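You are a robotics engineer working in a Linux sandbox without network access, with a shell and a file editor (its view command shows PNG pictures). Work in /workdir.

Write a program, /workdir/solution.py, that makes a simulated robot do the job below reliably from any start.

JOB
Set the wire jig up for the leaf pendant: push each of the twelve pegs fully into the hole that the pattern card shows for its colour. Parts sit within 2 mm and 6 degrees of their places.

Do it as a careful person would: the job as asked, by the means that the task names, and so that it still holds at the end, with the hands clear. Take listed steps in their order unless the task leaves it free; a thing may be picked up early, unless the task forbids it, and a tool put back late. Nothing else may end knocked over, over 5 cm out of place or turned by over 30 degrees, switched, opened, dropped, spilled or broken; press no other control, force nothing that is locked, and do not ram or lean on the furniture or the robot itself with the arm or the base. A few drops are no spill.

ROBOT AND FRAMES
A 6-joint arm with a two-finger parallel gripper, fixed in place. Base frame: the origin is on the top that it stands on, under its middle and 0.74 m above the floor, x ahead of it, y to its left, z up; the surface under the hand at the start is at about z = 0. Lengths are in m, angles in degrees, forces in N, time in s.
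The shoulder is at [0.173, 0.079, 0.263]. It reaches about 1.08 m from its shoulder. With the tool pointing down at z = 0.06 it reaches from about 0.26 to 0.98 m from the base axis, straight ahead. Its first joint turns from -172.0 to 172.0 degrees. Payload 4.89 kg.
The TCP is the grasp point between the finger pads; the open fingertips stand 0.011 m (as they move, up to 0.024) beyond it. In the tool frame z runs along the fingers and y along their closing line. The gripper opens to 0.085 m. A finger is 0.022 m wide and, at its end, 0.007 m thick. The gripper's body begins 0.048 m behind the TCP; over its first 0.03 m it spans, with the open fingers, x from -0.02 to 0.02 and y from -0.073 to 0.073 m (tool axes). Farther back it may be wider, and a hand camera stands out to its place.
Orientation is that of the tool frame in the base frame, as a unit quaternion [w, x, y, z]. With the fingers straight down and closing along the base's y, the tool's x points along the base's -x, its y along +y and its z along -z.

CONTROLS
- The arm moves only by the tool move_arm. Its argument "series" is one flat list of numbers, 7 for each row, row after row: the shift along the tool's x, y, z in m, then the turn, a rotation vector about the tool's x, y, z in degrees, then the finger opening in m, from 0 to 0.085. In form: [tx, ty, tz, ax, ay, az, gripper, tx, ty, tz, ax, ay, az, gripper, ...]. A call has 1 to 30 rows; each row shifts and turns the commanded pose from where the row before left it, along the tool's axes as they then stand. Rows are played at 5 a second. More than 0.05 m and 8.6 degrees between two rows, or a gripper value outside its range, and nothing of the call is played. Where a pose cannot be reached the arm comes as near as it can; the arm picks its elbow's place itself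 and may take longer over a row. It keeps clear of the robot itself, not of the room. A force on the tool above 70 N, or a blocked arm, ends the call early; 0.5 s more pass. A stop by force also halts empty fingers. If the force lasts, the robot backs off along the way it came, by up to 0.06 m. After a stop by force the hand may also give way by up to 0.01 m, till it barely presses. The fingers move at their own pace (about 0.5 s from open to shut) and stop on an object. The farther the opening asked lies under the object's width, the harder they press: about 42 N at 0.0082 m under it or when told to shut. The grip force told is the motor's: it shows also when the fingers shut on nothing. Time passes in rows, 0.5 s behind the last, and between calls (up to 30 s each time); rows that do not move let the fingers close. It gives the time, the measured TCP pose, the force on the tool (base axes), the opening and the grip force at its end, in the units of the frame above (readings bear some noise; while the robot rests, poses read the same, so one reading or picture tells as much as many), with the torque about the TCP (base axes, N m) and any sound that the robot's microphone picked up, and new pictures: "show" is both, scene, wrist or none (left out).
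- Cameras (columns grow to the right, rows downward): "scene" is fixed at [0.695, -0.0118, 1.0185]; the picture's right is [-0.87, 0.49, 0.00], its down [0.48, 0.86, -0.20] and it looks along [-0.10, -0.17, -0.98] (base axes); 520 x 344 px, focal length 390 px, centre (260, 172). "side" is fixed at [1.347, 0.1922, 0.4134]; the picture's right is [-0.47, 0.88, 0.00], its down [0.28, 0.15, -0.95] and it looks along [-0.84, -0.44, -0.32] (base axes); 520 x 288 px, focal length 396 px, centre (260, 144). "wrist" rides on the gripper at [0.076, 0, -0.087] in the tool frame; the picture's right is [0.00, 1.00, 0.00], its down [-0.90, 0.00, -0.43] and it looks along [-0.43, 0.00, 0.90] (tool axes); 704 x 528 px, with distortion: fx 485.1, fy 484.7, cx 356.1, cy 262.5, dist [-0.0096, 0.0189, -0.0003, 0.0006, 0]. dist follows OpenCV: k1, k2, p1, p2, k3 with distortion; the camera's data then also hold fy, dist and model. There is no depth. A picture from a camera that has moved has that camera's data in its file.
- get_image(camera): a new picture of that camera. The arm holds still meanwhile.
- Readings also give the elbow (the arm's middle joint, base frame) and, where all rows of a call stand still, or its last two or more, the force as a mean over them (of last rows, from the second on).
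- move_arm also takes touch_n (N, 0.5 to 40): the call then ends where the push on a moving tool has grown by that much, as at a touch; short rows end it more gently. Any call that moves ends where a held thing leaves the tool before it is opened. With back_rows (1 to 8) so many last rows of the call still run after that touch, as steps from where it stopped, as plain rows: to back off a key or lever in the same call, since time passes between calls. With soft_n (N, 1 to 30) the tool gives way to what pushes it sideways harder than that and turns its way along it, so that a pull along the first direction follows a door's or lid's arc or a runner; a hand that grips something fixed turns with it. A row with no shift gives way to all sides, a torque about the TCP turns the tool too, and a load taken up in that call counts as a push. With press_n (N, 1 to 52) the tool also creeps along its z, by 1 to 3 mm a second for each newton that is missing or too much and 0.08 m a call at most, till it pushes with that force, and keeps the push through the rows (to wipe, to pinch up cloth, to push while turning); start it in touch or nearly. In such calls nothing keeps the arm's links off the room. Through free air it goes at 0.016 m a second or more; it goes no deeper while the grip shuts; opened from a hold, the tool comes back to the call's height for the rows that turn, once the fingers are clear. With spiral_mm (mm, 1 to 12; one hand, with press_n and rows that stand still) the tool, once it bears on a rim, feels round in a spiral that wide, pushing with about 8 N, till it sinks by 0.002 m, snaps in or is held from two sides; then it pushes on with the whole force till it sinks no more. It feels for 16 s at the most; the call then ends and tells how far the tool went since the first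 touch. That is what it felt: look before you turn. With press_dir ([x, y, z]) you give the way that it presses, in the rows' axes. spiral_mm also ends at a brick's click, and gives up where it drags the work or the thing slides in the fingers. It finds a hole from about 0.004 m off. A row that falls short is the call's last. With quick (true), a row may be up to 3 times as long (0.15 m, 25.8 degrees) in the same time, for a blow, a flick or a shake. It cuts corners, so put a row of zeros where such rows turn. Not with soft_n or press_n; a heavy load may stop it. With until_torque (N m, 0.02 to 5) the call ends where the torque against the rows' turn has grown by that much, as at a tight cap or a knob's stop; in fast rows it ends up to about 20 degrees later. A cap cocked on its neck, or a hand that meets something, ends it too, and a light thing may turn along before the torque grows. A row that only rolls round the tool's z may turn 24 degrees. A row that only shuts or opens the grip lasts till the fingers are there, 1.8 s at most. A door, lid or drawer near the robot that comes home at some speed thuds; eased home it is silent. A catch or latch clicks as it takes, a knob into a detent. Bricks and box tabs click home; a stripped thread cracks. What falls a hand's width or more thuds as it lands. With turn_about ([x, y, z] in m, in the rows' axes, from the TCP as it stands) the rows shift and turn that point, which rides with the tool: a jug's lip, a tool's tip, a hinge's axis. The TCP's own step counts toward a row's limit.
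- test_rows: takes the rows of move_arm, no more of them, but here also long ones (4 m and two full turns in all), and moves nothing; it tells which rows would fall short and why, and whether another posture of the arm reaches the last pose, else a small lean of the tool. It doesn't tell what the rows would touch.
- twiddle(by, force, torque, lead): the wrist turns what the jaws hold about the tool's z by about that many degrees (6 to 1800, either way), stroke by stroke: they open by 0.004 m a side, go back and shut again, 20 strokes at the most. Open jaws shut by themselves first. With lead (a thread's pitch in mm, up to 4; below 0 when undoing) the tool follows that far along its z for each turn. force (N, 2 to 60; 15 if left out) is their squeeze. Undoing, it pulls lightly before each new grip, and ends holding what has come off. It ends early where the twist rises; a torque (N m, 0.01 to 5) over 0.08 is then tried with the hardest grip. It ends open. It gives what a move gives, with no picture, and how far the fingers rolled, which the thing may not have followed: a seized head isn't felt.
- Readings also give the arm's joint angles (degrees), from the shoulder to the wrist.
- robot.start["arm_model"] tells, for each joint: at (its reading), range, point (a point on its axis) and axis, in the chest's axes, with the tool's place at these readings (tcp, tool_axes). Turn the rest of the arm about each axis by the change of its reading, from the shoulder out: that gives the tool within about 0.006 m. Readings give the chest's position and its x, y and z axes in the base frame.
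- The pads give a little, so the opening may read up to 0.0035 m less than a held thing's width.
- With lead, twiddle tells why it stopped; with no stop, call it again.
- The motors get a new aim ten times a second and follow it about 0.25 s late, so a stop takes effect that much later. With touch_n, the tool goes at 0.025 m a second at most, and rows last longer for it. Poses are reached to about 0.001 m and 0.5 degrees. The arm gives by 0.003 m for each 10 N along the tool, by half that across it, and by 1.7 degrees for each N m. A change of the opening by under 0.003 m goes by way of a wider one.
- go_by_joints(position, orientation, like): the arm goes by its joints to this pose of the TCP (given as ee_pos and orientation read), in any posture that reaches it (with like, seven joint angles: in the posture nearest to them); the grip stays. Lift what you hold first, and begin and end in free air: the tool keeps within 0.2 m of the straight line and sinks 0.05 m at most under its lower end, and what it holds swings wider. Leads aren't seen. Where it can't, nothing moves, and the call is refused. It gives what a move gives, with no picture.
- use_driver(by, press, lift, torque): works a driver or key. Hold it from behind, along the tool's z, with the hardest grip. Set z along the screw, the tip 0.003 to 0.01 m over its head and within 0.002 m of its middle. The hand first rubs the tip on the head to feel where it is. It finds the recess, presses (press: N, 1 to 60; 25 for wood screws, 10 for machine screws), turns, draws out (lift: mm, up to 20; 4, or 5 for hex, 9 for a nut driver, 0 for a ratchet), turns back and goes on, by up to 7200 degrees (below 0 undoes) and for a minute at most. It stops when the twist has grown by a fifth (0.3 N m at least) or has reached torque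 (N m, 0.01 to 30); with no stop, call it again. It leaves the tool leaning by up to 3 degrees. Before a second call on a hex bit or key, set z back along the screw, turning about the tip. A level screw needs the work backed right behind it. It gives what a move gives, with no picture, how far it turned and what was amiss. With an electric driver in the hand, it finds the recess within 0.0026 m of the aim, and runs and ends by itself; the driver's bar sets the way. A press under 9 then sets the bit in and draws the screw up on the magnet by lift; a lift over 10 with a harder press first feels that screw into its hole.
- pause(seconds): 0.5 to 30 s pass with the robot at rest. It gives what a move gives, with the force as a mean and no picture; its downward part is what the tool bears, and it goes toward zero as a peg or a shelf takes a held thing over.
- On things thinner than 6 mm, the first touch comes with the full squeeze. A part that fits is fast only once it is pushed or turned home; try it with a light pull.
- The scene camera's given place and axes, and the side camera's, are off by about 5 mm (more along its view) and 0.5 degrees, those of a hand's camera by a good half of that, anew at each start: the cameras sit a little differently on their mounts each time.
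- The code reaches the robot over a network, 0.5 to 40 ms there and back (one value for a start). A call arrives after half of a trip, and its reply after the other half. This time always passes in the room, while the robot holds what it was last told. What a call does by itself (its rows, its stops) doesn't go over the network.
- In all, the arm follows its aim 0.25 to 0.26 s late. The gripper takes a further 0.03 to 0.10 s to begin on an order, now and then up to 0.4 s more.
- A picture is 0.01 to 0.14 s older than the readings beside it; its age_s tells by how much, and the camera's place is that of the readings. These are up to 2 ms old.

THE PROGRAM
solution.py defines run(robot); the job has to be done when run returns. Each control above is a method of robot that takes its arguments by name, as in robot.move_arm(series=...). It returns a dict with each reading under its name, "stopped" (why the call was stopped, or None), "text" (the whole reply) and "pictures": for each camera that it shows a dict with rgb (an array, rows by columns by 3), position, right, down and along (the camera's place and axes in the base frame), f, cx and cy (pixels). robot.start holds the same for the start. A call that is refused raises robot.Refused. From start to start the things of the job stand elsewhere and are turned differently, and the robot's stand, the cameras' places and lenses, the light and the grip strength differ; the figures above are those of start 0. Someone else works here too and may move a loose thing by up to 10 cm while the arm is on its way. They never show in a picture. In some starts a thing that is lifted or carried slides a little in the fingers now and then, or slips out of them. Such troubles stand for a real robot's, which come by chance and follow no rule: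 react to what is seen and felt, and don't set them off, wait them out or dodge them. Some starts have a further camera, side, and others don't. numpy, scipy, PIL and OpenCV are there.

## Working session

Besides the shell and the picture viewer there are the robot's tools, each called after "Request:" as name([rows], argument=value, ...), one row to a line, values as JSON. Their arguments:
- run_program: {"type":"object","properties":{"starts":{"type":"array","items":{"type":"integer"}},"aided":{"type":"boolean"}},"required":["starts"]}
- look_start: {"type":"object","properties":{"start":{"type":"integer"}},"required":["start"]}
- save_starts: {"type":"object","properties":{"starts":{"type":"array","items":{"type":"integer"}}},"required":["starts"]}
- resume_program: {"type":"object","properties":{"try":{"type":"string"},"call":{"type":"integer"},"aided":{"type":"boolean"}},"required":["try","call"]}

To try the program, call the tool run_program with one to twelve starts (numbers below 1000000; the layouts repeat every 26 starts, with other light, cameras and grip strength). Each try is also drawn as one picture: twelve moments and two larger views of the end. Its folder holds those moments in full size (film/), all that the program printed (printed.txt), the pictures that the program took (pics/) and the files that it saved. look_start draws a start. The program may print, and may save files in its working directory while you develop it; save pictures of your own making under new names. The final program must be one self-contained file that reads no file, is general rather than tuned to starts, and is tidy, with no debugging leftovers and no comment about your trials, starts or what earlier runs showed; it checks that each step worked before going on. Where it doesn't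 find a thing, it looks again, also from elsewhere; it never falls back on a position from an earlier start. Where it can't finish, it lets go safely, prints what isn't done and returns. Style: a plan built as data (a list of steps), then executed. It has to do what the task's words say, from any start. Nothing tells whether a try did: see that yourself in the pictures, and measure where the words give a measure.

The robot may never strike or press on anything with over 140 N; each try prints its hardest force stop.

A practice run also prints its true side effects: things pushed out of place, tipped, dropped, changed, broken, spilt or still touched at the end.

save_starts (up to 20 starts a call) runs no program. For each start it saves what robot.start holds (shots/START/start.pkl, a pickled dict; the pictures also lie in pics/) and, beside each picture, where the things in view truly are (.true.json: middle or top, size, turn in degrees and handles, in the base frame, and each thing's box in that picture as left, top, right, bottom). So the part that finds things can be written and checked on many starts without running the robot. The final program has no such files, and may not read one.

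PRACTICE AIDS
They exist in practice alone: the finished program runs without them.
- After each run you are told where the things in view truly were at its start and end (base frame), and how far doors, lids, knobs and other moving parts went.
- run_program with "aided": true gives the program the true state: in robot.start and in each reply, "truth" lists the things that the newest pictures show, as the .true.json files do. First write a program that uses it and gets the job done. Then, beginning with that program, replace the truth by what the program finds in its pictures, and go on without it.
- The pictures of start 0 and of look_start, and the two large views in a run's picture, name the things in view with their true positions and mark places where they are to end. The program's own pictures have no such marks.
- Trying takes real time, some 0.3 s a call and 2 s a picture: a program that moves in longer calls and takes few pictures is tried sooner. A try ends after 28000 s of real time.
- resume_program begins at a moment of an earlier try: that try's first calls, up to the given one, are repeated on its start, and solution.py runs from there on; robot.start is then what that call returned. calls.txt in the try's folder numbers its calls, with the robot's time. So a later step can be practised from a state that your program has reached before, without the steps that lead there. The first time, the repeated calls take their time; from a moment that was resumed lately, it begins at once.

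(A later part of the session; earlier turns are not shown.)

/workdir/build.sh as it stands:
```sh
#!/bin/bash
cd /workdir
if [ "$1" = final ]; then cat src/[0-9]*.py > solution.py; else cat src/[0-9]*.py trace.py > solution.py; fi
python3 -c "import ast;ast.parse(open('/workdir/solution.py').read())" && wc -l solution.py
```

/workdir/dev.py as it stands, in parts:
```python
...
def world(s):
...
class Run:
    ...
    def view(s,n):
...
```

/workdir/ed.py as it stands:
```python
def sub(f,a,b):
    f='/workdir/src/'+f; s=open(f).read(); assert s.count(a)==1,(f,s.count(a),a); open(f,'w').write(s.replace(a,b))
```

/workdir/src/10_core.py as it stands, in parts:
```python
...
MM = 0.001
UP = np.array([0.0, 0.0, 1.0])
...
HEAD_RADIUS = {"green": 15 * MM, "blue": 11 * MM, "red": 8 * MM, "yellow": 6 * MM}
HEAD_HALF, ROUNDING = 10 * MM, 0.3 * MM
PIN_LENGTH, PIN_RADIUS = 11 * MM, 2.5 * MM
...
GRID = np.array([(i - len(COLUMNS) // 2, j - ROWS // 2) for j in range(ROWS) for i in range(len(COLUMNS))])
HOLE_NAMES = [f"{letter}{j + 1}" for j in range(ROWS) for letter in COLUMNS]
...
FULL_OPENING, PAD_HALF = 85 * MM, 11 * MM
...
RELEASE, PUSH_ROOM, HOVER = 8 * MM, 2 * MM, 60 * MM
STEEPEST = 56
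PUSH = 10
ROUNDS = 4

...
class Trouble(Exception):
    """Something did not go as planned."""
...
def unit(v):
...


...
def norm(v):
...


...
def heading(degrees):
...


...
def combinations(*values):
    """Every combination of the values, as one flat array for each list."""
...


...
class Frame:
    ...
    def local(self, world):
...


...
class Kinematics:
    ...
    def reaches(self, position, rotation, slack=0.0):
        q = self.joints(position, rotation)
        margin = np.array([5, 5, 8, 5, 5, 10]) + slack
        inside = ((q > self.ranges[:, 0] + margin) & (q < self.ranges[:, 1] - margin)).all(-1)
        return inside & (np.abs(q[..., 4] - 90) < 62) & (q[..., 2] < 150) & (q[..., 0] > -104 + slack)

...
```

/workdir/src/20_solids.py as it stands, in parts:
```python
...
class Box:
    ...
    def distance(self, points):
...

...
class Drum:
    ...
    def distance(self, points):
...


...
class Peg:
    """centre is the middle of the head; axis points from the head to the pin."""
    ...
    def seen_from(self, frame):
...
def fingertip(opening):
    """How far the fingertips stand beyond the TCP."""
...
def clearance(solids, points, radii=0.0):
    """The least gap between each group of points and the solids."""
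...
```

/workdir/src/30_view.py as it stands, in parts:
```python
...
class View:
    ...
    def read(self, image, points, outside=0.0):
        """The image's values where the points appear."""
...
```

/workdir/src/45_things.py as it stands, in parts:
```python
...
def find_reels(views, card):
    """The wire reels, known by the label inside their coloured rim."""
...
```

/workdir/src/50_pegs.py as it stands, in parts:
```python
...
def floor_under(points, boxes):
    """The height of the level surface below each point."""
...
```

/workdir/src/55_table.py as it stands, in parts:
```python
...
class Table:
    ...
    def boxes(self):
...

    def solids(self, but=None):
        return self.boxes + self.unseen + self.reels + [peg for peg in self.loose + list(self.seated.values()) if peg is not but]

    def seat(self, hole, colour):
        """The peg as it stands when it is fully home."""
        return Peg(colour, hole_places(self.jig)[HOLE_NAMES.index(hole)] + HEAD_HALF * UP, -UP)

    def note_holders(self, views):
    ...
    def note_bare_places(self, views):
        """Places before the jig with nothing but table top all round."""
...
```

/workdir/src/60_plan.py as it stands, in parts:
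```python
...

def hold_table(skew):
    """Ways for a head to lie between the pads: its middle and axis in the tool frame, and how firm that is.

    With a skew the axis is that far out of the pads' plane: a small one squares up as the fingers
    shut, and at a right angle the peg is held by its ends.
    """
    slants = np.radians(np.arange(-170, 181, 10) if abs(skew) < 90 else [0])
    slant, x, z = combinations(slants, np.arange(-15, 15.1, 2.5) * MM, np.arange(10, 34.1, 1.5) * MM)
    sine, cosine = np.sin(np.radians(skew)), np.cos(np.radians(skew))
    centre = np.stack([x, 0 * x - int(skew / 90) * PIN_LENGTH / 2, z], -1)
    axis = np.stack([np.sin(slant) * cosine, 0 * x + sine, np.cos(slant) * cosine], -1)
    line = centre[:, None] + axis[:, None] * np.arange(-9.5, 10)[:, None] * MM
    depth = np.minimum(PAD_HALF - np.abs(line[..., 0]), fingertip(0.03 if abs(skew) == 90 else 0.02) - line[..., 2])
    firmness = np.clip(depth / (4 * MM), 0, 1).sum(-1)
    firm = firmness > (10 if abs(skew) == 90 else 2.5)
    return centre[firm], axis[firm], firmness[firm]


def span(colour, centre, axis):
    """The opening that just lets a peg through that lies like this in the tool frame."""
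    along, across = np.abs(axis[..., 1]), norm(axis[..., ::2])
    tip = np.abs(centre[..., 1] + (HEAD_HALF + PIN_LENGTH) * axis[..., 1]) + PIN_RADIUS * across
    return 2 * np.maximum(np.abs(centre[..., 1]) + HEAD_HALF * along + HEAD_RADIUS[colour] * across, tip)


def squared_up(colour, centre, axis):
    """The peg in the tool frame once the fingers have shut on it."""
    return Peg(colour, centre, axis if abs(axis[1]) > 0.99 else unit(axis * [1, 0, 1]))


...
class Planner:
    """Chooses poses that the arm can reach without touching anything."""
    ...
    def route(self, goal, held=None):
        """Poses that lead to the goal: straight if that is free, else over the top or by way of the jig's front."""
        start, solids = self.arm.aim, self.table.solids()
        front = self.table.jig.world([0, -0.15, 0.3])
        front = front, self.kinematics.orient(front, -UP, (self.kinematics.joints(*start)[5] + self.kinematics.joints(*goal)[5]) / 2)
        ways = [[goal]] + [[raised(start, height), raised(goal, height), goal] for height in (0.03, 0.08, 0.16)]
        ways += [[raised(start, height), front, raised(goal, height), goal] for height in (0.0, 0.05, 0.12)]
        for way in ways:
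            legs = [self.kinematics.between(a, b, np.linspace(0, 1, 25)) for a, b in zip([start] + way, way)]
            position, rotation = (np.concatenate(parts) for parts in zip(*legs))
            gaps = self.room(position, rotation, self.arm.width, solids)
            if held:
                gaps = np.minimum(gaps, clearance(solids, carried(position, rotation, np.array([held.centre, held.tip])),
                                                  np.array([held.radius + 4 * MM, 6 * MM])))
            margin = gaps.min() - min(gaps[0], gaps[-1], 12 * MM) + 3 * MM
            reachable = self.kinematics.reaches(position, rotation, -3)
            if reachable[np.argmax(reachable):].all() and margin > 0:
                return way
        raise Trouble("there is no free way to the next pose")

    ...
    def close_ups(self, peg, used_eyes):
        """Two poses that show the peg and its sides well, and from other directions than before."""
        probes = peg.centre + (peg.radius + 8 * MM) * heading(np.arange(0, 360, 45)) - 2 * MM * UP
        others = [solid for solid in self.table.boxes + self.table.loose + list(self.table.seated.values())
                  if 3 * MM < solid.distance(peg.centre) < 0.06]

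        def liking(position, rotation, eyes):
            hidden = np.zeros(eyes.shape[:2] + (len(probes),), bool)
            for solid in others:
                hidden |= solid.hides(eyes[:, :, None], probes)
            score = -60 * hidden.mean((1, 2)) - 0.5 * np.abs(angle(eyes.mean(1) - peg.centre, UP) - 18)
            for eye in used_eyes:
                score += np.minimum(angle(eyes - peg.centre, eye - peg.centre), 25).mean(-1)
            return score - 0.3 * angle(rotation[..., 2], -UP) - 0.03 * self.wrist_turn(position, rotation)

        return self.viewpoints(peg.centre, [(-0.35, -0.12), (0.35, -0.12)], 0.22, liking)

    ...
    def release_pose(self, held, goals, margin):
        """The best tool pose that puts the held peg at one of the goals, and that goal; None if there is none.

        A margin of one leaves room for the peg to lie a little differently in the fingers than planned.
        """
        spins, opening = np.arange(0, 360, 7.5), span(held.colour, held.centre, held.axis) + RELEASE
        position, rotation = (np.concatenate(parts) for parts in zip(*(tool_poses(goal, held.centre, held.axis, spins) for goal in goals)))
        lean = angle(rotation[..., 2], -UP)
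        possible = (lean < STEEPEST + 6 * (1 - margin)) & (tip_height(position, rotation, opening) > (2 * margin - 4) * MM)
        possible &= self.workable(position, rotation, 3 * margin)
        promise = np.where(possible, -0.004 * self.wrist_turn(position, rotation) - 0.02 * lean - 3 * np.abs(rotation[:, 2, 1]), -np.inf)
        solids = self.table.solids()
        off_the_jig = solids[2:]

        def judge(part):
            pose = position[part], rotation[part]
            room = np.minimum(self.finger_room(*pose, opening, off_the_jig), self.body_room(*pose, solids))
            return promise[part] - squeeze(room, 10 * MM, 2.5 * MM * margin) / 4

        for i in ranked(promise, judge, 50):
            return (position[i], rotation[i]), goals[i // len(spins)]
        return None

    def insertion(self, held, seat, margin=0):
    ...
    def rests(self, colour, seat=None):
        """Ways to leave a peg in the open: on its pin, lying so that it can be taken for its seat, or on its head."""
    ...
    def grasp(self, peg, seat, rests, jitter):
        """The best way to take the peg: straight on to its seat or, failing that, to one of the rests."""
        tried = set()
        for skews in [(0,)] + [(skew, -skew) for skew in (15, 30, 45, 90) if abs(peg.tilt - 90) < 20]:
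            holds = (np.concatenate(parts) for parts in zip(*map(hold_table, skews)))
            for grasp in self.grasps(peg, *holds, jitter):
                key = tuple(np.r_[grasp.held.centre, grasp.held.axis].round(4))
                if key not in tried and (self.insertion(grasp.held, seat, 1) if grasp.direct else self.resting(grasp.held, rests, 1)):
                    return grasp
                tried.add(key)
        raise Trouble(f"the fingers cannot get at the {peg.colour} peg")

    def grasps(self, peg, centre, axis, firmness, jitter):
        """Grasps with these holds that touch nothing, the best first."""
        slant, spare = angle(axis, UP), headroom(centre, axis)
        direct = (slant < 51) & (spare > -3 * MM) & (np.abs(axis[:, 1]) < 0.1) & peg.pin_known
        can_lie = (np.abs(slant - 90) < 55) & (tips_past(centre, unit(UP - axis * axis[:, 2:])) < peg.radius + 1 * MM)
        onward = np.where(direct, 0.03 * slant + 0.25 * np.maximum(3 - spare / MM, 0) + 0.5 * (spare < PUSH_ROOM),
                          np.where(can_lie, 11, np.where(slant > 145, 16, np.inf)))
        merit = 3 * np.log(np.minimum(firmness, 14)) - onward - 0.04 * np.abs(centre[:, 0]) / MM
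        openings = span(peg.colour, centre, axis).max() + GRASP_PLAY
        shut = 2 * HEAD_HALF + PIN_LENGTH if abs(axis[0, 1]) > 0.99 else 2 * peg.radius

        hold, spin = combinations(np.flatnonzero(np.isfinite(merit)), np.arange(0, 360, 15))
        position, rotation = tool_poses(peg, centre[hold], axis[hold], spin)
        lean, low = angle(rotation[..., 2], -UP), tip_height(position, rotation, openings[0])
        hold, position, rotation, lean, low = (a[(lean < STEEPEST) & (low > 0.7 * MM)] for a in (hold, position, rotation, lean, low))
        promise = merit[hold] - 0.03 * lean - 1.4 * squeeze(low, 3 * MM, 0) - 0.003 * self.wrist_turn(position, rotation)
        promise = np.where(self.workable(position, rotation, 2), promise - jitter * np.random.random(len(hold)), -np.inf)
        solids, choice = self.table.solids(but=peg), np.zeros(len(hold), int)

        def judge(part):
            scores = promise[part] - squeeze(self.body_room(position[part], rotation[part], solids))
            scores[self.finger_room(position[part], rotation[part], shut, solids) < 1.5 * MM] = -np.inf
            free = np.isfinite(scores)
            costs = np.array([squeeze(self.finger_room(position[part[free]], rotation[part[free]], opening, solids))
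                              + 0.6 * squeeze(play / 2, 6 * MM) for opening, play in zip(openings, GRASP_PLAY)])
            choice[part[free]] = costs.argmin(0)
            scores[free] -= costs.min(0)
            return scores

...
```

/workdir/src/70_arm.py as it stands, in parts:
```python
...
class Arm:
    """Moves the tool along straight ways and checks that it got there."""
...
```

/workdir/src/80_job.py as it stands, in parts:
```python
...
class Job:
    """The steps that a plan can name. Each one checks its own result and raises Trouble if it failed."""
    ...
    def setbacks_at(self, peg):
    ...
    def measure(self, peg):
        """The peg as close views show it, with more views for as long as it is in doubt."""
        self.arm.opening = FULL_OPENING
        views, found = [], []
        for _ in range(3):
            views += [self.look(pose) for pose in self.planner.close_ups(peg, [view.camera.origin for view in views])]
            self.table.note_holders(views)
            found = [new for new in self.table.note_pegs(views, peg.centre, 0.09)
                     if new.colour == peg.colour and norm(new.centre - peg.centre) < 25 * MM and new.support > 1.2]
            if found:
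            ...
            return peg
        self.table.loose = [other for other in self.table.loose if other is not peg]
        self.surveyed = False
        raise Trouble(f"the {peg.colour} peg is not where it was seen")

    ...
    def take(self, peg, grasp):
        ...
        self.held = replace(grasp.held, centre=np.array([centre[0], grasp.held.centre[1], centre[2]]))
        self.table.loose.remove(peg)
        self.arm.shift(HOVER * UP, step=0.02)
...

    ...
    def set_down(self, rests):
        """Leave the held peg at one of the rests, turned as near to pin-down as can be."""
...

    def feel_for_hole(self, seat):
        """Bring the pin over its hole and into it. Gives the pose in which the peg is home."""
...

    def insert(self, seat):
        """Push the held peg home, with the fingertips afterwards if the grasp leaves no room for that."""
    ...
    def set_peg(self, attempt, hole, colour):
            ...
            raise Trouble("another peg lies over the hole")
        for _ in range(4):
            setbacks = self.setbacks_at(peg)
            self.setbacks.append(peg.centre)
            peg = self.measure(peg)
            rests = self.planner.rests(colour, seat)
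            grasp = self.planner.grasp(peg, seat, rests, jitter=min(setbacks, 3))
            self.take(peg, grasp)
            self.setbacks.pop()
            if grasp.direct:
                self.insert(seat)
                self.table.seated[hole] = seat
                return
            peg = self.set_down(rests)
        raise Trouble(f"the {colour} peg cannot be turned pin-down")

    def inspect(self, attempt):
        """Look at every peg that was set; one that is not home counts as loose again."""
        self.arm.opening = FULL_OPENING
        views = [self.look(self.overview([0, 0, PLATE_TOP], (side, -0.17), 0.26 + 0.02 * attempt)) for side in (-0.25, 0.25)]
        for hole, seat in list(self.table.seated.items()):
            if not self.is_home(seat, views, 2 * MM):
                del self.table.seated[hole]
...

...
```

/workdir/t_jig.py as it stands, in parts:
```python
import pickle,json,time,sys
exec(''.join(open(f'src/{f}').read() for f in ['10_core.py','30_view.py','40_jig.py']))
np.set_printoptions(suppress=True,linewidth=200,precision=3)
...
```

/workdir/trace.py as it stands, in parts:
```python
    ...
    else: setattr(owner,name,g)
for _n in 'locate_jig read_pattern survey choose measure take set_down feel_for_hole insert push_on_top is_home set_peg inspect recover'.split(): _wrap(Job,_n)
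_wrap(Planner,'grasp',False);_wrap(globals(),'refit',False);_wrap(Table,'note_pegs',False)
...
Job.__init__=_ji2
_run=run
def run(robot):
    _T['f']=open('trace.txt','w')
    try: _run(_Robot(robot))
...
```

```bash
cd /workdir; python3 tr.py 013_start25 | cut -c1-220 | grep -v "^ *#[0-9]* t[0-9]* rows[0-9]* {pic} *\[.*F \[.*\] *$" | head -90; python3 tr.py 013_start25 | tail -32 | cut -c1-200
```

```text
set_peg 0 F1 yellow
 = <yellow [449.1 -357.2 21. ] UPRIGHT m0.07 s2.0>
  note_pegs = [<yellow [448.9 -357.2 21. ] UPRIGHT m0.06 s2.0> <yellow [361.9 -342.2 21. ] UPRIGHT m0.05 s1.4>]
 = <yellow [448.9 -357.2 21. ] UPRIGHT m0.06 s2.0>
 grasp = <grasp lean 0 open 25 direct True at [448.3 -359.6 38.5] <yellow [2.5 0. 17.5] ax[0. 0. 1.]>>
  refit = <yellow [449.2 -357.2 21. ] UPRIGHT m0.03 s1.0>
  #148 t312 rows17 {pic, 'touch_n': 5} [448.5 -358. 40.8] w25.3 F [-0.3, 0.0, 0.0] 
  refit = <yellow [449.1 -357. 21. ] UPRIGHT m0.06 s1.0>
  #149 t313 rows3 {pic, 'touch_n': 5} [447.7 -359. 39.1] w25.3 F [0.3, -0.8, -0.6] 
  refit = <yellow [448.9 -357.2 21. ] UPRIGHT m0.03 s1.0>
  #150 t314 rows2 [447.7 -359. 39.1] w12.3 F [-0.8, 0.7, 0.3] 
  #151 t316 rows4 [447.3 -358.8 98.8] w12.3 F [-0.6, -0.7, 0.2] 
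   #152 t320 rows27 [558.3 -256.1 127.7] w0.0 F [-0.4, 0.7, 0.4] stopped in row 20: the held thing left the tool 
   TROUBLE the arm stopped: stopped in row 20: the held thing left the tool
recover 
 #153 t321 rows2 [558.3 -256.1 127.7] w0.0 F [0.5, -0.1, -0.5] 
set_peg 0 L6 yellow
 = <yellow [468.6 -235.8 6. ] ax[0.4 -0.92 -0. ] m0.35 s3.4>
  note_pegs = [<yellow [468.9 -235.8 6. ] ax[0.4 -0.92 -0. ] m0.10 s1.4>]
 = <yellow [468.9 -235.8 6. ] ax[0.4 -0.92 -0. ] m0.10 s1.4>
  TROUBLE the fingers cannot get at the yellow peg
recover 
 #205 t426 rows2 [462. -309.8 116.4] w85.0 F [-0.4, -0.6, -0.4] 
set_peg 1 L6 yellow
 = <yellow [468.9 -235.8 6. ] ax[0.4 -0.92 -0. ] m0.10 s1.4>
  note_pegs = [<yellow [468.7 -235.5 6. ] ax[0.42 -0.91 -0. ] m0.14 s1.4>]
 = <yellow [468.7 -235.5 6. ] ax[0.42 -0.91 -0. ] m0.14 s1.4>
  TROUBLE the fingers cannot get at the yellow peg
recover 
 #208 t432 rows2 [477.6 -309.2 118. ] w85.0 F [-0.2, 0.5, 0.5] 
set_peg 2 L6 yellow
  survey 1
   note_pegs = [<yellow [469.4 -235.3 6. ] ax[0.4 -0.92 -0. ] m0.36 s2.0>]
 = <yellow [469.4 -235.3 6. ] ax[0.4 -0.92 -0. ] m0.36 s2.0>
  note_pegs = [<yellow [469. -235.9 6. ] ax[0.43 -0.9 -0. ] m0.23 s1.4>]
 = <yellow [469. -235.9 6. ] ax[0.43 -0.9 -0. ] m0.23 s1.4>
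  TROUBLE the fingers cannot get at the yellow peg
recover 
 #219 t463 rows2 [525.3 -281.3 117.6] w85.0 F [-0.2, -0.5, 0.1] 
set_peg 3 L6 yellow
  survey 1
   note_pegs = [<yellow [466.4 -239.5 6. ] ax[-0.95 -0.32 -0. ] m0.33 s1.7>]
 = <yellow [466.4 -239.5 6. ] ax[-0.95 -0.32 -0. ] m0.33 s1.7>
  note_pegs = [<yellow [469.3 -235.7 6. ] ax[0.4 -0.91 -0. ] m0.30 s1.8>]
 = <yellow [469.3 -235.7 6. ] ax[0.4 -0.91 -0. ] m0.30 s1.8>
  TROUBLE the fingers cannot get at the yellow peg
recover 
 #228 t486 rows2 [535.9 -211. 118.1] w85.0 F [-0.7, 0.1, 1.3] 
set_peg 4 L6 yellow
  survey 2
   note_pegs = [<yellow [468.6 -235.4 6. ] ax[0.43 -0.91 -0. ] m0.30 s1.6>]
 = <yellow [468.6 -235.4 6. ] ax[0.43 -0.91 -0. ] m0.30 s1.6>
  note_pegs = [<yellow [469.1 -236. 6. ] ax[0.39 -0.92 -0. ] m0.14 s1.7>]
 = <yellow [469.1 -236. 6. ] ax[0.39 -0.92 -0. ] m0.14 s1.7>
  TROUBLE the fingers cannot get at the yellow peg
recover 
 #243 t531 rows2 [401.5 -262.6 116.5] w85.0 F [-0.1, 0.2, -1.0] 
set_peg 5 L6 yellow
  survey 2
   note_pegs = [<yellow [469. -235.7 6. ] ax[0.39 -0.92 -0. ] m0.29 s1.6>]
 = <yellow [469. -235.7 6. ] ax[0.39 -0.92 -0. ] m0.29 s1.6>
  note_pegs = [<yellow [469. -235.8 6. ] ax[0.39 -0.92 -0. ] m0.12 s1.7>]
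 = <yellow [469. -235.8 6. ] ax[0.39 -0.92 -0. ] m0.12 s1.7>
  TROUBLE the fingers cannot get at the yellow peg
recover 
 #252 t555 rows2 [400.3 -265.3 117.4] w85.0 F [0.5, -0.1, 0.0] 
set_peg 6 L6 yellow
  survey 3
   TROUBLE the arm fell short of its goal
recover 
 #262 t581 rows2 [235.9 -97.9 269.7] w85.0 F [-0.2, 0.1, -0.3] 
set_peg 7 L6 yellow
  survey 3
   TROUBLE the arm fell short of its goal
recover 
 #264 t582 rows2 [235.9 -97.9 269.7] w85.0 F [0.5, 0.7, -0.3] 
  TROUBLE the fingers cannot get at the yellow peg
recover 
 #243 t531 rows2 [401.5 -262.6 116.5] w85.0 F [-0.1, 0.2, -1.0] 
set_peg 5 L6 yellow
  survey 2
   #244 t534 rows10 {pic} [253.3 -84.7 281.8] w85.0 F [0.1, 0.2, -0.9] 
   #245 t536 rows8 {pic} [225.5 -315.8 280.8] w85.0 F [0.2, 0.6, 0.0] 
   #246 t539 rows12 {pic} [589.9 -313.4 281.3] w85.0 F [0.4, -0.1, 0.4] 
   #247 t541 rows9 {pic} [866.7 -316.6 272.7] w85.0 F [0.1, -1.0, -0.4] 
   #248 t543 rows8 {pic} [926.9 -83.6 280.3] w85.0 F [0.6, 0.5, 0.4] 
   #249 t546 rows11 {pic} [589.6 -84.8 281. ] w85.0 F [0.7, 0.2, 0.2] 
   note_pegs = [<yellow [469. -235.7 6. ] ax[0.39 -0.92 -0. ] m0.29 s1.6>]
 = <yellow [469. -235.7 6. ] ax[0.39 -0.92 -0. ] m0.29 s1.6>
  #250 t551 rows8 {pic} [540.1 -227.4 117. ] w85.0 F [0.1, 0.3, -0.3] 
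  #251 t552 rows6 {pic} [400.2 -265.3 117.4] w85.0 F [-0.5, -0.4, -0.6] 
  note_pegs = [<yellow [469. -235.8 6. ] ax[0.39 -0.92 -0. ] m0.12 s1.7>]
 = <yellow [469. -235.8 6. ] ax[0.39 -0.92 -0. ] m0.12 s1.7>
  TROUBLE the fingers cannot get at the yellow peg
recover 
 #252 t555 rows2 [400.3 -265.3 117.4] w85.0 F [0.5, -0.1, 0.0] 
set_peg 6 L6 yellow
  survey 3
   #261 t580 rows30 {pic} [235.9 -97.9 269.8] w85.0 F [0.7, 0.2, 0.4] 
   TROUBLE the arm fell short of its goal
recover 
 #262 t581 rows2 [235.9 -97.9 269.7] w85.0 F [-0.2, 0.1, -0.3] 
set_peg 7 L6 yellow
  survey 3
   #263 t582 rows5 {pic} [235.9 -97.9 269.7] w85.0 F [-0.1, -0.8, -0.4] 
   TROUBLE the arm fell short of its goal
recover 
 #264 t582 rows2 [235.9 -97.9 269.7] w85.0 F [0.5, 0.7, -0.3] 
```

```bash
cd /workdir; python3 - <<'E'
from ed import sub
s=open('src/60_plan.py').read()
a=s.index('def hold_table(skew):');b=s.index('def span(')
s=s[:a]+'''def hold_table(colour, skew):
    """Ways for a head to lie between the pads: its middle and axis in the tool frame, and how firm that is.

    With a skew the axis is that far out of the pads' plane: a small one squares up as the fingers
    shut, and with a large one the peg is held by its ends.
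    """
    slants = np.radians([-115, -90, -65, 65, 90, 115] if skew else np.arange(-170, 181, 10))
    slant, x, z = combinations(slants, np.arange(-15, 15.1, 2.5) * MM, np.arange(10, 34.1, 1.5) * MM)
    sine, cosine = np.sin(np.radians(skew)), np.cos(np.radians(skew))
    overhang = max(PIN_LENGTH * abs(sine) - (HEAD_RADIUS[colour] - PIN_RADIUS) * cosine, 0)
    centre = np.stack([x, 0 * x - np.sign(skew) * overhang / 2, z], -1)
    axis = np.stack([np.sin(slant) * cosine, 0 * x + sine, np.cos(slant) * cosine], -1)
    line = centre[:, None] + axis[:, None] * np.arange(-9.5, 10)[:, None] * MM
    depth = np.minimum(PAD_HALF - np.abs(line[..., 0]), fingertip(0.03 if skew else 0.02) - line[..., 2])
    firmness = np.clip(depth / (4 * MM), 0, 1).sum(-1)
    firm = firmness > (5 if skew else 2.5)
    return centre[firm], axis[firm], firmness[firm]


'''+s[b:]
open('src/60_plan.py','w').write(s)
sub('60_plan.py','axis if abs(axis[1]) > 0.99 else','axis if abs(axis[1]) > 0.7 else')
sub('60_plan.py','''        for skews in [(0,)] + [(skew, -skew) for skew in (15, 30, 45, 90) if abs(peg.tilt - 90) < 20]:
            holds = (np.concatenate(parts) for parts in zip(*map(hold_table, skews)))
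''','''        for skew in SKEWS if abs(peg.tilt - 90) < 50 else [0]:
            holds = (np.concatenate(parts) for parts in zip(*(hold_table(peg.colour, way) for way in {skew, -skew})))
''')
sub('60_plan.py','''        raise Trouble(f"the fingers cannot get at the {peg.colour} peg")
''','''        return None
''')
sub('60_plan.py','''straight on to its seat or, failing that, to one of the rests."""''','''straight on to its seat or else to one of the rests; None if there is none."""''')
sub('60_plan.py','''        shut = 2 * HEAD_HALF + PIN_LENGTH if abs(axis[0, 1]) > 0.99 else 2 * peg.radius
''','')
sub('60_plan.py','rotation[part], shut, solids)','rotation[part], 2 * peg.radius, solids)')
sub('60_plan.py','for height in (0.03, 0.08, 0.16)]','for height in (0.012, 0.03, 0.08, 0.16)]')
sub('10_core.py','STEEPEST = 56\n','STEEPEST = 56\nSKEWS = (0, 10, 20, 90, 80, 30, 70, 40, 60, 50)\n')
sub('10_core.py','''        return inside & (np.abs(q[..., 4] - 90) < 62)''','''        inside &= norm((position - self.base)[..., :2]) > 0.28
        return inside & (np.abs(q[..., 4] - 90) < 62)''')
E
cat > t_mc.py <<'E'
exec(open('dev.py').read())
class Rb: pass
PAT=dict(F6='green',C7='blue',J7='blue',C4='red',J4='red',D2='red',H2='red',F9='yellow',F3='yellow',F1='yellow',A6='yellow',L6='yellow')
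def setup(name):
    R=Run(name);r=Rb();r.start=R.L['start'];arm=Arm(r);S=[R.view(n) for n in range(9,15)]
    tb=Table(R.jig,R.boxes[-1]);tb.note_holders(S);tb.reels=find_reels(S,tb.card);tb.note_bare_places(S)
    return tb,Planner(arm,tb)
def surface(p):
    a=unit(np.cross(p.axis,UP));t=np.radians(np.arange(0,360,30))[:,None]
    ring=np.cos(t)*a+np.sin(t)*UP
    return np.vstack([p.centre+l*MM*p.axis+p.radius*ring for l in(-10,-5,0,5,10)]+[p.centre+l*MM*p.axis+PIN_RADIUS*ring for l in (15,21)])
if __name__=='__main__':
  rng=np.random.default_rng(int(sys.argv[1]));out=[]
  for name in sys.argv[2:]:
    tb,pl=setup(name)
    for k in range(14):
        hole=rng.choice(list(PAT));colour=PAT[hole];order=sorted(PAT,key=lambda h:norm(GRID[HOLE_NAMES.index(h)]))
        tb.seated={h:tb.seat(h,PAT[h]) for h in order[:order.index(hole)]};tb.loose=[]
        def mk(xy,ax):
            return Peg(colour,xy+(floor_under(xy,tb.boxes)+HEAD_RADIUS[colour])*UP,ax)
        while True:
            xy=tb.jig.world([rng.normal()*0.13,rng.normal()*0.08,0]);ax=heading(rng.uniform(0,360));p=mk(xy,ax)
            if clearance(tb.solids(),surface(p))>-0.2*MM: break
        way=heading(rng.uniform(0,360))
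        for i in range(60):
            q=mk(xy+i*MM*way,ax)
            if clearance(tb.solids(),surface(q))<-0.2*MM or q.centre[2]>p.centre[2]+1e-3: break
            p=q
        tb.loose=[p];seat=tb.seat(hole,colour);t0=time.time()
        g=pl.grasp(p,seat,pl.rests(colour,seat),0);dt=time.time()-t0
        h=g and p.seen_from(Frame(*g.pose))
        sk=g and round(np.degrees(np.arcsin(abs(h.axis[1])-1e-9)))
        out.append((name,hole,p,sk,dt))
        if not g: print(name,hole,colour,(tb.jig.local(p.centre)*1000).round(),(p.axis@tb.jig.axes).round(2),'NONE',round(dt,1),'gaps',[(type(s).__name__,round(float(clearance([s],surface(p)))*1000)) for s in tb.solids(p) if clearance([s],surface(p))<0.02],flush=True)
  print(len(out),[(o[3],round(o[4])) for o in out if o[3]!=0])
E
(timeout 550 python3 t_mc.py 1 013_start25 013_start23 012_start15 012_start11 > /tmp/a.txt 2>&1 &) ; timeout 550 python3 t_mc.py 2 011_start3 011_start4 012_start12 013_start17; sleep 20; cat /tmp/a.txt
```

```text
011_start3 F1 yellow [-24. -11.  33.] [-0.97  0.26  0.  ] NONE 9.6 gaps [('Box', 0), ('Box', 11), ('Peg', 12), ('Peg', 14), ('Peg', 0)]
011_start3 C4 red [-371.   73.    8.] [0.69 0.73 0.  ] NONE 0.2 gaps []
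012_start12 F9 yellow [-351.   30.    6.] [-0.19 -0.98  0.  ] NONE 0.2 gaps []
56 [(80, 1), (None, 10), (None, 0), (20, 3), (90, 1), (20, 0), (90, 1), (70, 1), (20, 1), (None, 0), (10, 2), (90, 1), (80, 2), (20, 5)]
013_start25 L6 yellow [31. 20. 33.] [-0.75 -0.67  0.  ] NONE 11.5 gaps [('Box', 0), ('Box', 11), ('Peg', 0), ('Peg', 0)]
012_start11 F1 yellow [ 24. -30.  33.] [0.03 1.   0.  ] NONE 9.1 gaps [('Box', 0), ('Box', 11), ('Peg', 18), ('Peg', 12), ('Peg', 10), ('Peg', 0)]
56 [(None, 11), (20, 5), (50, 7), (80, 0), (90, 1), (90, 1), (None, 9)]
```

```bash
cd /workdir; cat > held.py <<'E'
import sys,re,glob,numpy as np
A=[];n=sp=0
for f in sorted(sum([glob.glob(f'runs/{p}*/trace.txt') for p in sys.argv[1:]],[])):
    L=open(f).read().split('\n')
    for i,l in enumerate(L):
        m=re.search(r'TRUTH-held.*tool \[(.*?)\] tilt (\d+) vs (\d+)',l)
        if m:
            v=np.array(m[1].split(),float);A.append(v);n+=1
            s=any('spiral' in x for x in L[i:i+6]);sp+=s
            if np.abs(v).max()>1.8 or int(m[2])>3: print(f[5:-10],re.search(r'#\d+',l)[0],v,m[2],L[i+1].strip()[:80],'spiral' if s else '')
A=np.array(A);print(n,sp,np.median(A,0),np.median(np.abs(A-np.median(A,0)),0)*1.48)
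E
python3 held.py 010 011 012 013; grep -h spiral_mm runs/01[0-3]*/trace.txt | sed 's/.*\] *\(stopped.*\)\?$/\1/' | sed 's/row [0-9]*//' | sort | uniq -c; grep -c "push_on_top" runs/01[1-3]*/trace.txt | grep -v ":0"
```

```text
011_start1 #139 [-1.1  0.3  2. ] 0 refit = <yellow [-7.3 -0.  19.6] ax[-0.34  0.    0.94] m0.48 s1.0> (0.0s) 
011_start2 #23 [-1.1  0.6  2.1] 1 refit = <green [ 0.7  0.  18. ] ax[0. 0. 1.] m0.22 s1.0> (0.0s) spiral
011_start2 #140 [-23.1 -63.1  30.6] 91 #141 t298 rows3 {'show': 'wrist'} [ 555.4 -313.1   98.7] w0.0 F [-0.1, -0.2, 0.2 
011_start2 #141 [-22.9 -63.2  37.3] 91 TROUBLE the blue peg slipped out of the fingers 
012_start7 #23 [-0.1  0.3  3.5] 0 refit = <green [ 0.3  0.  20. ] ax[0. 0. 1.] m0.20 s1.0> (0.0s) spiral
012_start7 #173 [-0.9 -1.   2.3] 0 refit = <yellow [ 0.   0.  17.6] ax[0. 0. 1.] m0.61 s1.0> (0.0s) spiral
013_start20 #125 [1.4 0.2 2.2] 1 refit = <blue [ 0.4  0.  19.4] ax[0. 0. 1.] m0.29 s1.0> (0.0s) 
313 103 [0.2 0.  0. ] [0.592 0.444 0.444]
     12 
     91 stopped in : it sank and bears again, or is held from two sides; the commanded pose is now the measured one  
runs/011_start2/trace.txt:2
runs/011_start4/trace.txt:1
runs/012_start10/trace.txt:1
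runs/012_start11/trace.txt:1
runs/012_start12/trace.txt:3
runs/012_start9/trace.txt:1
runs/013_start17/trace.txt:1
runs/013_start21/trace.txt:1
```

```bash
cd /workdir; python3 - <<'E'
from ed import sub
sub('55_table.py','''    def seat(self, hole, colour):''','''    def remove(self, peg):
        self.loose = [other for other in self.loose if other is not peg]
        self.seated = {hole: other for hole, other in self.seated.items() if other is not peg}

    def seat(self, hole, colour):''')
sub('55_table.py','''    def solids(self, but=None):
        return self.boxes + self.unseen + self.reels + [peg for peg in self.loose + list(self.seated.values()) if peg is not but]
''','''    def pegs(self, but=None):
        return [peg for peg in self.loose + list(self.seated.values()) if peg is not but]

    def solids(self, but=None):
        return self.boxes + self.unseen + self.reels + self.pegs(but)
''')
sub('60_plan.py','''        others = [solid for solid in self.table.boxes + self.table.loose + list(self.table.seated.values())
                  if 3 * MM < solid.distance(peg.centre) < 0.06]''','''        others = [solid for solid in self.table.boxes + self.table.pegs() if 3 * MM < solid.distance(peg.centre) < 0.06]''')
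sub('60_plan.py','''                key = tuple(np.r_[grasp.held.centre, grasp.held.axis].round(4))
''','''                key = tuple(np.r_[grasp.held.centre, grasp.held.axis].round(4))
                grasp.direct &= seat is not None
''')
sub('80_job.py','''        self.table.loose = [other for other in self.table.loose if other is not peg]
''','''        self.table.remove(peg)
''')
sub('80_job.py','self.table.loose.remove(peg)','self.table.remove(peg)')
sub('80_job.py','''    def feel_for_hole(''','''    def make_room(self, peg):
        """Move the nearest peg that can be taken out of the way, even one that is already set."""
        neighbours = [other for other in self.table.pegs(but=peg) if other.distance(peg.centre) < 0.04]
        for other in sorted(neighbours, key=lambda other: other.distance(peg.centre)):
            rests = self.planner.rests(other.colour)
            grasp = self.planner.grasp(other, None, rests, jitter=0)
            if grasp:
                self.take(other, grasp)
                self.set_down(rests)
                return True
        return False

    def feel_for_hole(''')
s=open('src/80_job.py').read()
a=s.index('        for _ in range(4):\n            setbacks');b=s.index('    def inspect(')
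s=s[:a]+'''        setbacks = self.setbacks_at(peg)
        for _ in range(6):
            self.setbacks.append(peg.centre)
            peg = self.measure(peg)
            rests = self.planner.rests(colour, seat)
            grasp = self.planner.grasp(peg, seat, rests, jitter=min(setbacks, 3))
            if not grasp:
                if setbacks and self.make_room(peg):
                    continue
                raise Trouble(f"the fingers cannot get at the {colour} peg")
            self.take(peg, grasp)
            self.setbacks.pop()
            if grasp.direct:
                self.insert(seat)
                self.table.seated[hole] = seat
                return
            peg = self.set_down(rests)
        raise Trouble(f"the {colour} peg cannot be turned pin-down")

'''+s[b:]
open('src/80_job.py','w').write(s)
E
sed -i "s/set_down feel_for_hole/set_down make_room feel_for_hole/" trace.py; ./build.sh; grep -n "15[0-4]\b" runs/013_start25/calls.txt | cut -c1-120 | head; head -3 runs/013_start25/calls.txt | cut -c1-200
```

```text
1666 solution.py
73:73 152.1 s move_arm
74:74 153.9 s move_arm
150:150 314.3 s move_arm
151:151 315.6 s move_arm
152:152 320.0 s move_arm
153:153 321.0 s move_arm
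154:154 325.1 s move_arm
1 1.3 s move_arm
2 1.4 s get_image
3 5.3 s move_arm
```

```bash
cd /workdir; python3 - <<'E'
s=open('trace.py').read()
s=s.replace('''_run=run
def run(robot):
''','''_sv=Job.survey
def _sv2(self,attempt):
    first=not self.table.bare
    _sv(self,attempt)
    if first:
        for hole,colour in self.pattern.items():
            seat=self.table.seat(hole,colour)
            for p in list(self.table.loose):
                if p.colour==colour and norm(p.centre-seat.centre)<6*MM: self.table.remove(p);self.table.seated[hole]=seat
Job.survey=_sv2
_run=run
def run(robot):
''')
open('trace.py','w').write(s)
E
./build.sh
```

```text
1676 solution.py
```

Request:
resume_program(try="013_start25", call=205, aided=true)

```text
start 25: the program ran to its end; ended at 600 s after 62 calls; force stops 0; side effects: none; picture: runs/014_start25/film.png
truly, at the start (base frame, m): green jig peg middle [0.847, -0.293, 0.016], turned -68.0 degrees; blue jig peg middle [0.33, -0.207, 0.016], turned -105.0 degrees; blue jig peg middle [0.661, -0.411, 0.012], turned -11.0 degrees; red jig peg middle [0.61, -0.118, 0.016], turned 171.0 degrees; red jig peg middle [0.396, -0.399, 0.016], turned -24.0 degrees; red jig peg middle [0.654, -0.155, 0.008], turned 5.0 degrees; red jig peg middle [0.891, -0.217, 0.016], turned -86.0 degrees; yellow jig peg middle [0.58, -0.377, 0.016], turned -94.0 degrees; yellow jig peg middle [0.91, -0.312, 0.016], turned 94.0 degrees; yellow jig peg middle [0.449, -0.357, 0.016], turned 94.0 degrees; yellow jig peg middle [0.539, -0.152, 0.016], turned 80.0 degrees; yellow jig peg middle [0.362, -0.342, 0.016], turned -121.0 degrees
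truly, at the end (base frame, m): green jig peg middle [0.605, -0.296, 0.032], turned -83.0 degrees; blue jig peg middle [0.653, -0.312, 0.032], turned -90.0 degrees; blue jig peg middle [0.557, -0.312, 0.032], turned 115.0 degrees; red jig peg middle [0.653, -0.264, 0.032], turned 164.0 degrees; red jig peg middle [0.557, -0.264, 0.032], turned -1.0 degrees; red jig peg middle [0.573, -0.232, 0.032], turned -69.0 degrees; red jig peg middle [0.637, -0.232, 0.032], turned -66.0 degrees; yellow jig peg middle [0.685, -0.296, 0.032], turned -11.0 degrees; yellow jig peg middle [0.605, -0.248, 0.032], turned 79.0 degrees; yellow jig peg middle [0.525, -0.296, 0.032], turned 153.0 degrees; yellow jig peg middle [0.605, -0.216, 0.032], turned 51.0 degrees; yellow jig peg middle [0.605, -0.344, 0.032], turned -99.0 degrees; peg holder middle [0.788, -0.217, 0.011], turned 175.0 degrees; peg holder middle [0.414, -0.255, 0.011], turned -180.0 degrees; pattern card middle [0.61, -0.524, 0.133], turned 180.0 degrees
set peg L6 yellow: the yellow peg slipped out of the fingers
All 12 pegs are home.
```

```bash
cd /workdir; python3 tr.py 014_start25 "L6" | cut -c1-240
```

```text
set_peg 0 L6 yellow
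 = <yellow [468.6 -235.5 6. ] ax[0.36 -0.93 -0. ] m0.30 s3.3>
  #15 t468 rows8 {pic} [536. -264.8 118.3] w85.0 F [1.2, -0.2, 1.4] 
  #16 t469 rows6 {pic} [395.2 -223.8 119.2] w85.0 F [0.4, 0.5, -0.9] 
  note_pegs = [<yellow [468.6 -235.8 6. ] ax[0.42 -0.91 -0. ] m0.10 s1.6>]
 = <yellow [468.6 -235.8 6. ] ax[0.42 -0.91 -0. ] m0.10 s1.6>
 grasp = <grasp lean 0 open 45 direct False at [476.5 -239.7 26.5] <yellow [-7.5 -4.6 20.5] ax[0.34 0.94 0. ]>>
  #17 t474 rows11 {pic} [478.8 -239.4 85.4] w44.7 F [-0.2, -0.6, -0.6] 
  refit = <yellow [468.9 -235.5 6. ] ax[0.42 -0.91 -0. ] m0.24 s1.0>
  #18 t478 rows17 {pic, 'touch_n': 5} [475.1 -238.9 27.5] w44.7 F [0.5, 0.7, -0.1] 
  refit = <yellow [468.6 -235.6 6. ] ax[0.42 -0.91 -0. ] m0.20 s1.0>
  #19 t479 rows3 {pic, 'touch_n': 5} [476.7 -238.8 26. ] w44.7 F [-0.2, 0.6, 0.3] 
  refit = <yellow [468.6 -235.5 6. ] ax[0.42 -0.91 -0. ] m0.24 s1.0>
  #20 t480 rows3 {pic, 'touch_n': 5} [476.8 -238.9 26.9] w44.7 F [0.6, 0.1, 0.1] 
  #21 t481 rows2 [476.8 -238.9 26.8] w31.3 F [-0.8, 0.4, 1.0] 
  #22 t482 rows4 [476.3 -238.4 87.2] w31.3 F [-0.1, -0.1, -0.1] 
 set_down rests19
  #23 t484 rows5 [565.4 -131.8 88. ] w31.3 F [-0.3, -1.2, -0.3] 
  #24 t487 rows6 {'touch_n': 3} [561.2 -134.4 40.1] w31.3 F [0.1, 0.7, -1.0] 
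  #25 t490 rows15 {'touch_n': 3} [562.5 -132.7 26.7] w31.3 F [0.8, 0.7, 0.7] TOUCH12 
  #26 t491 rows2 [562.4 -132.7 26.7] w38.9 F [0.1, 0.0, -0.6] 
  #27 t492 rows4 [562.7 -133.1 86.6] w38.9 F [0.1, -0.9, -0.3] 
 = <yellow [554.9 -130. 6. ] ax[0.5 -0.87 0. ]>
  #28 t493 rows4 {pic} [543.6 -202.9 116.4] w84.7 F [-0.5, -0.5, -0.3] 
  #29 t495 rows6 {pic} [546. -57.2 117.7] w84.7 F [0.3, -0.6, -0.4] 
  note_pegs = [<yellow [554.7 -129.5 6. ] ax[0.45 -0.89 -0. ] m0.11 s2.0>]
 = <yellow [554.7 -129.5 6. ] ax[0.45 -0.89 -0. ] m0.11 s2.0>
 grasp = <grasp lean 50 open 25 direct True at [546.3 -112.8 24.9] <yellow [-2.5 -0. 26.5] ax[0.64 0. 0.77]>>
  #30 t503 rows30 [546. -102.2 92.4] w25.5 F [0.2, 0.0, -0.4] 
  #31 t505 rows10 {pic} [545.9 -113.3 85.6] w25.5 F [0.4, -0.5, -0.7] 
  refit = <yellow [554.6 -129.1 6. ] ax[0.45 -0.89 -0. ] m0.06 s1.0>
  #32 t509 rows18 {pic, 'touch_n': 5} [547. -111.4 25.6] w25.5 F [0.5, 0.3, 0.0] 
  refit = <yellow [554.6 -129.1 6. ] ax[0.45 -0.89 -0. ] m0.08 s1.0>
  #33 t510 rows3 {pic, 'touch_n': 5} [546.4 -112. 25. ] w25.5 F [0.4, 0.5, -0.3] 
  refit = <yellow [554.7 -129.2 6. ] ax[0.45 -0.89 -0. ] m0.08 s1.0>
  #34 t512 rows2 [546.4 -112.1 24.8] w11.6 F [-0.2, 0.8, 0.4] 
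  #35 t513 rows4 [545.9 -112.2 85.2] w0.0 F [-0.6, 0.1, 0.0] 
  TROUBLE the yellow peg slipped out of the fingers
recover 
 #36 t514 rows3 [546.2 -112.3 98.2] w0.0 F [-0.2, 0.3, -0.1] stopped in row 3: the held thing left the tool 
set_peg 1 L6 yellow
  survey 0
   #37 t520 rows30 {pic} [365. -130.2 280.7] w85.2 F [0.7, 0.2, -0.2] 
   #38 t522 rows7 {pic} [344.2 -309.3 280.7] w85.2 F [1.0, -0.8, 0.4] 
   #39 t525 rows9 {pic} [605.2 -307.1 280.3] w85.2 F [0.0, 0.2, 0.4] 
   #40 t527 rows8 {pic} [845.2 -312.4 280.3] w85.2 F [0.1, 0.2, 0.4] 
   #41 t529 rows7 {pic} [844.7 -127.7 283.2] w85.2 F [0.0, 0.6, -0.2] 
   #42 t531 rows8 {pic} [604.9 -130.2 280.2] w85.2 F [1.0, 0.5, -0.2] 
   note_pegs = [<yellow [579.3 -156.7 6. ] ax[0.15 -0.99 -0. ] m0.31 s3.0>]
 = <yellow [579.3 -156.7 6. ] ax[0.15 -0.99 -0. ] m0.31 s3.0>
  #43 t536 rows7 {pic} [651.2 -169.2 117.4] w85.2 F [0.4, 0.0, -0.6] 
  #44 t538 rows6 {pic} [507.5 -164.7 115.9] w85.2 F [0.2, -0.4, -0.1] 
  note_pegs = [<yellow [579.4 -156.9 6. ] ax[0.16 -0.99 -0. ] m0.10 s2.0>]
 = <yellow [579.4 -156.9 6. ] ax[0.16 -0.99 -0. ] m0.10 s2.0>
 grasp = <grasp lean 50 open 25 direct True at [576.5 -138.4 24.9] <yellow [-2.5 -0. 26.5] ax[0.64 0. 0.77]>>
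  #45 t545 rows27 {pic} [576.7 -137.3 84.3] w24.8 F [0.0, -0.9, 0.3] 
  refit = <yellow [579.7 -156.3 6. ] ax[0.16 -0.99 -0. ] m0.10 s1.0>
  #46 t549 rows17 {pic, 'touch_n': 5} [576.6 -139.1 24.4] w24.8 F [-0.4, -0.7, -0.1] 
  refit = <yellow [579.5 -156.3 6. ] ax[0.16 -0.99 -0. ] m0.09 s1.0>
  #47 t550 rows3 {pic, 'touch_n': 5} [576.5 -138.1 25.2] w24.8 F [-0.4, 0.0, -0.2] 
  refit = <yellow [579.6 -156.4 6. ] ax[0.16 -0.99 -0. ] m0.06 s1.0>
  #48 t551 rows2 [576.5 -138.1 25.3] w11.9 F [0.7, -0.5, 0.3] 
  #49 t552 rows4 [576.5 -137.6 86.3] w11.9 F [0.4, 0.1, 0.1] 
   #50 t557 rows19 [506.7 -300.9 97.2] w11.9 F [0.1, 0.3, 0.2] 
   #51 t559 rows8 {pic, 'touch_n': 4} [506.6 -301. 71. ] w11.9 F [-0.7, 0.0, -1.1] TRUTH-held [1.2 0.5 -0. ] tool [-1. 0.2 0.9] tilt 0 vs 0
   refit = <yellow [-2.7 -0. 26.4] ax[0.64 0. 0.77] m0.38 s1.0>
   #52 t560 rows2 [507. -299.7 69. ] w11.9 F [0.3, 0.6, -0.6] 
   #53 t561 rows12 {'touch_n': 4} [506.7 -300.6 65.4] w11.9 F [-0.9, -0.8, 0.7] TOUCH5 
   #54 t579 rows3 {'press_n': 12, 'spiral_mm': 5} [506.6 -300.7 53.9] w11.9 F [-0.8, 1.0, 9.0] 
  = [True True]
  #55 t580 rows3 {'press_n': 10} [506.6 -300.8 53.8] w11.9 F [-1.9, 2.4, 11.0] 
  #56 t582 rows2 [506.7 -300.6 53.8] w19.6 F [0.2, -1.3, 0.2] 
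  #57 t584 rows5 {pic} [509.6 -301.5 110.6] w19.6 F [-0.3, 1.1, 1.0] 
  is_home <yellow [525. -296. 37.] UPRIGHT> [pic57] 0.004
   refit = <yellow [525. -296. 36.3] UPRIGHT m0.15 s0.6>
  = True
```

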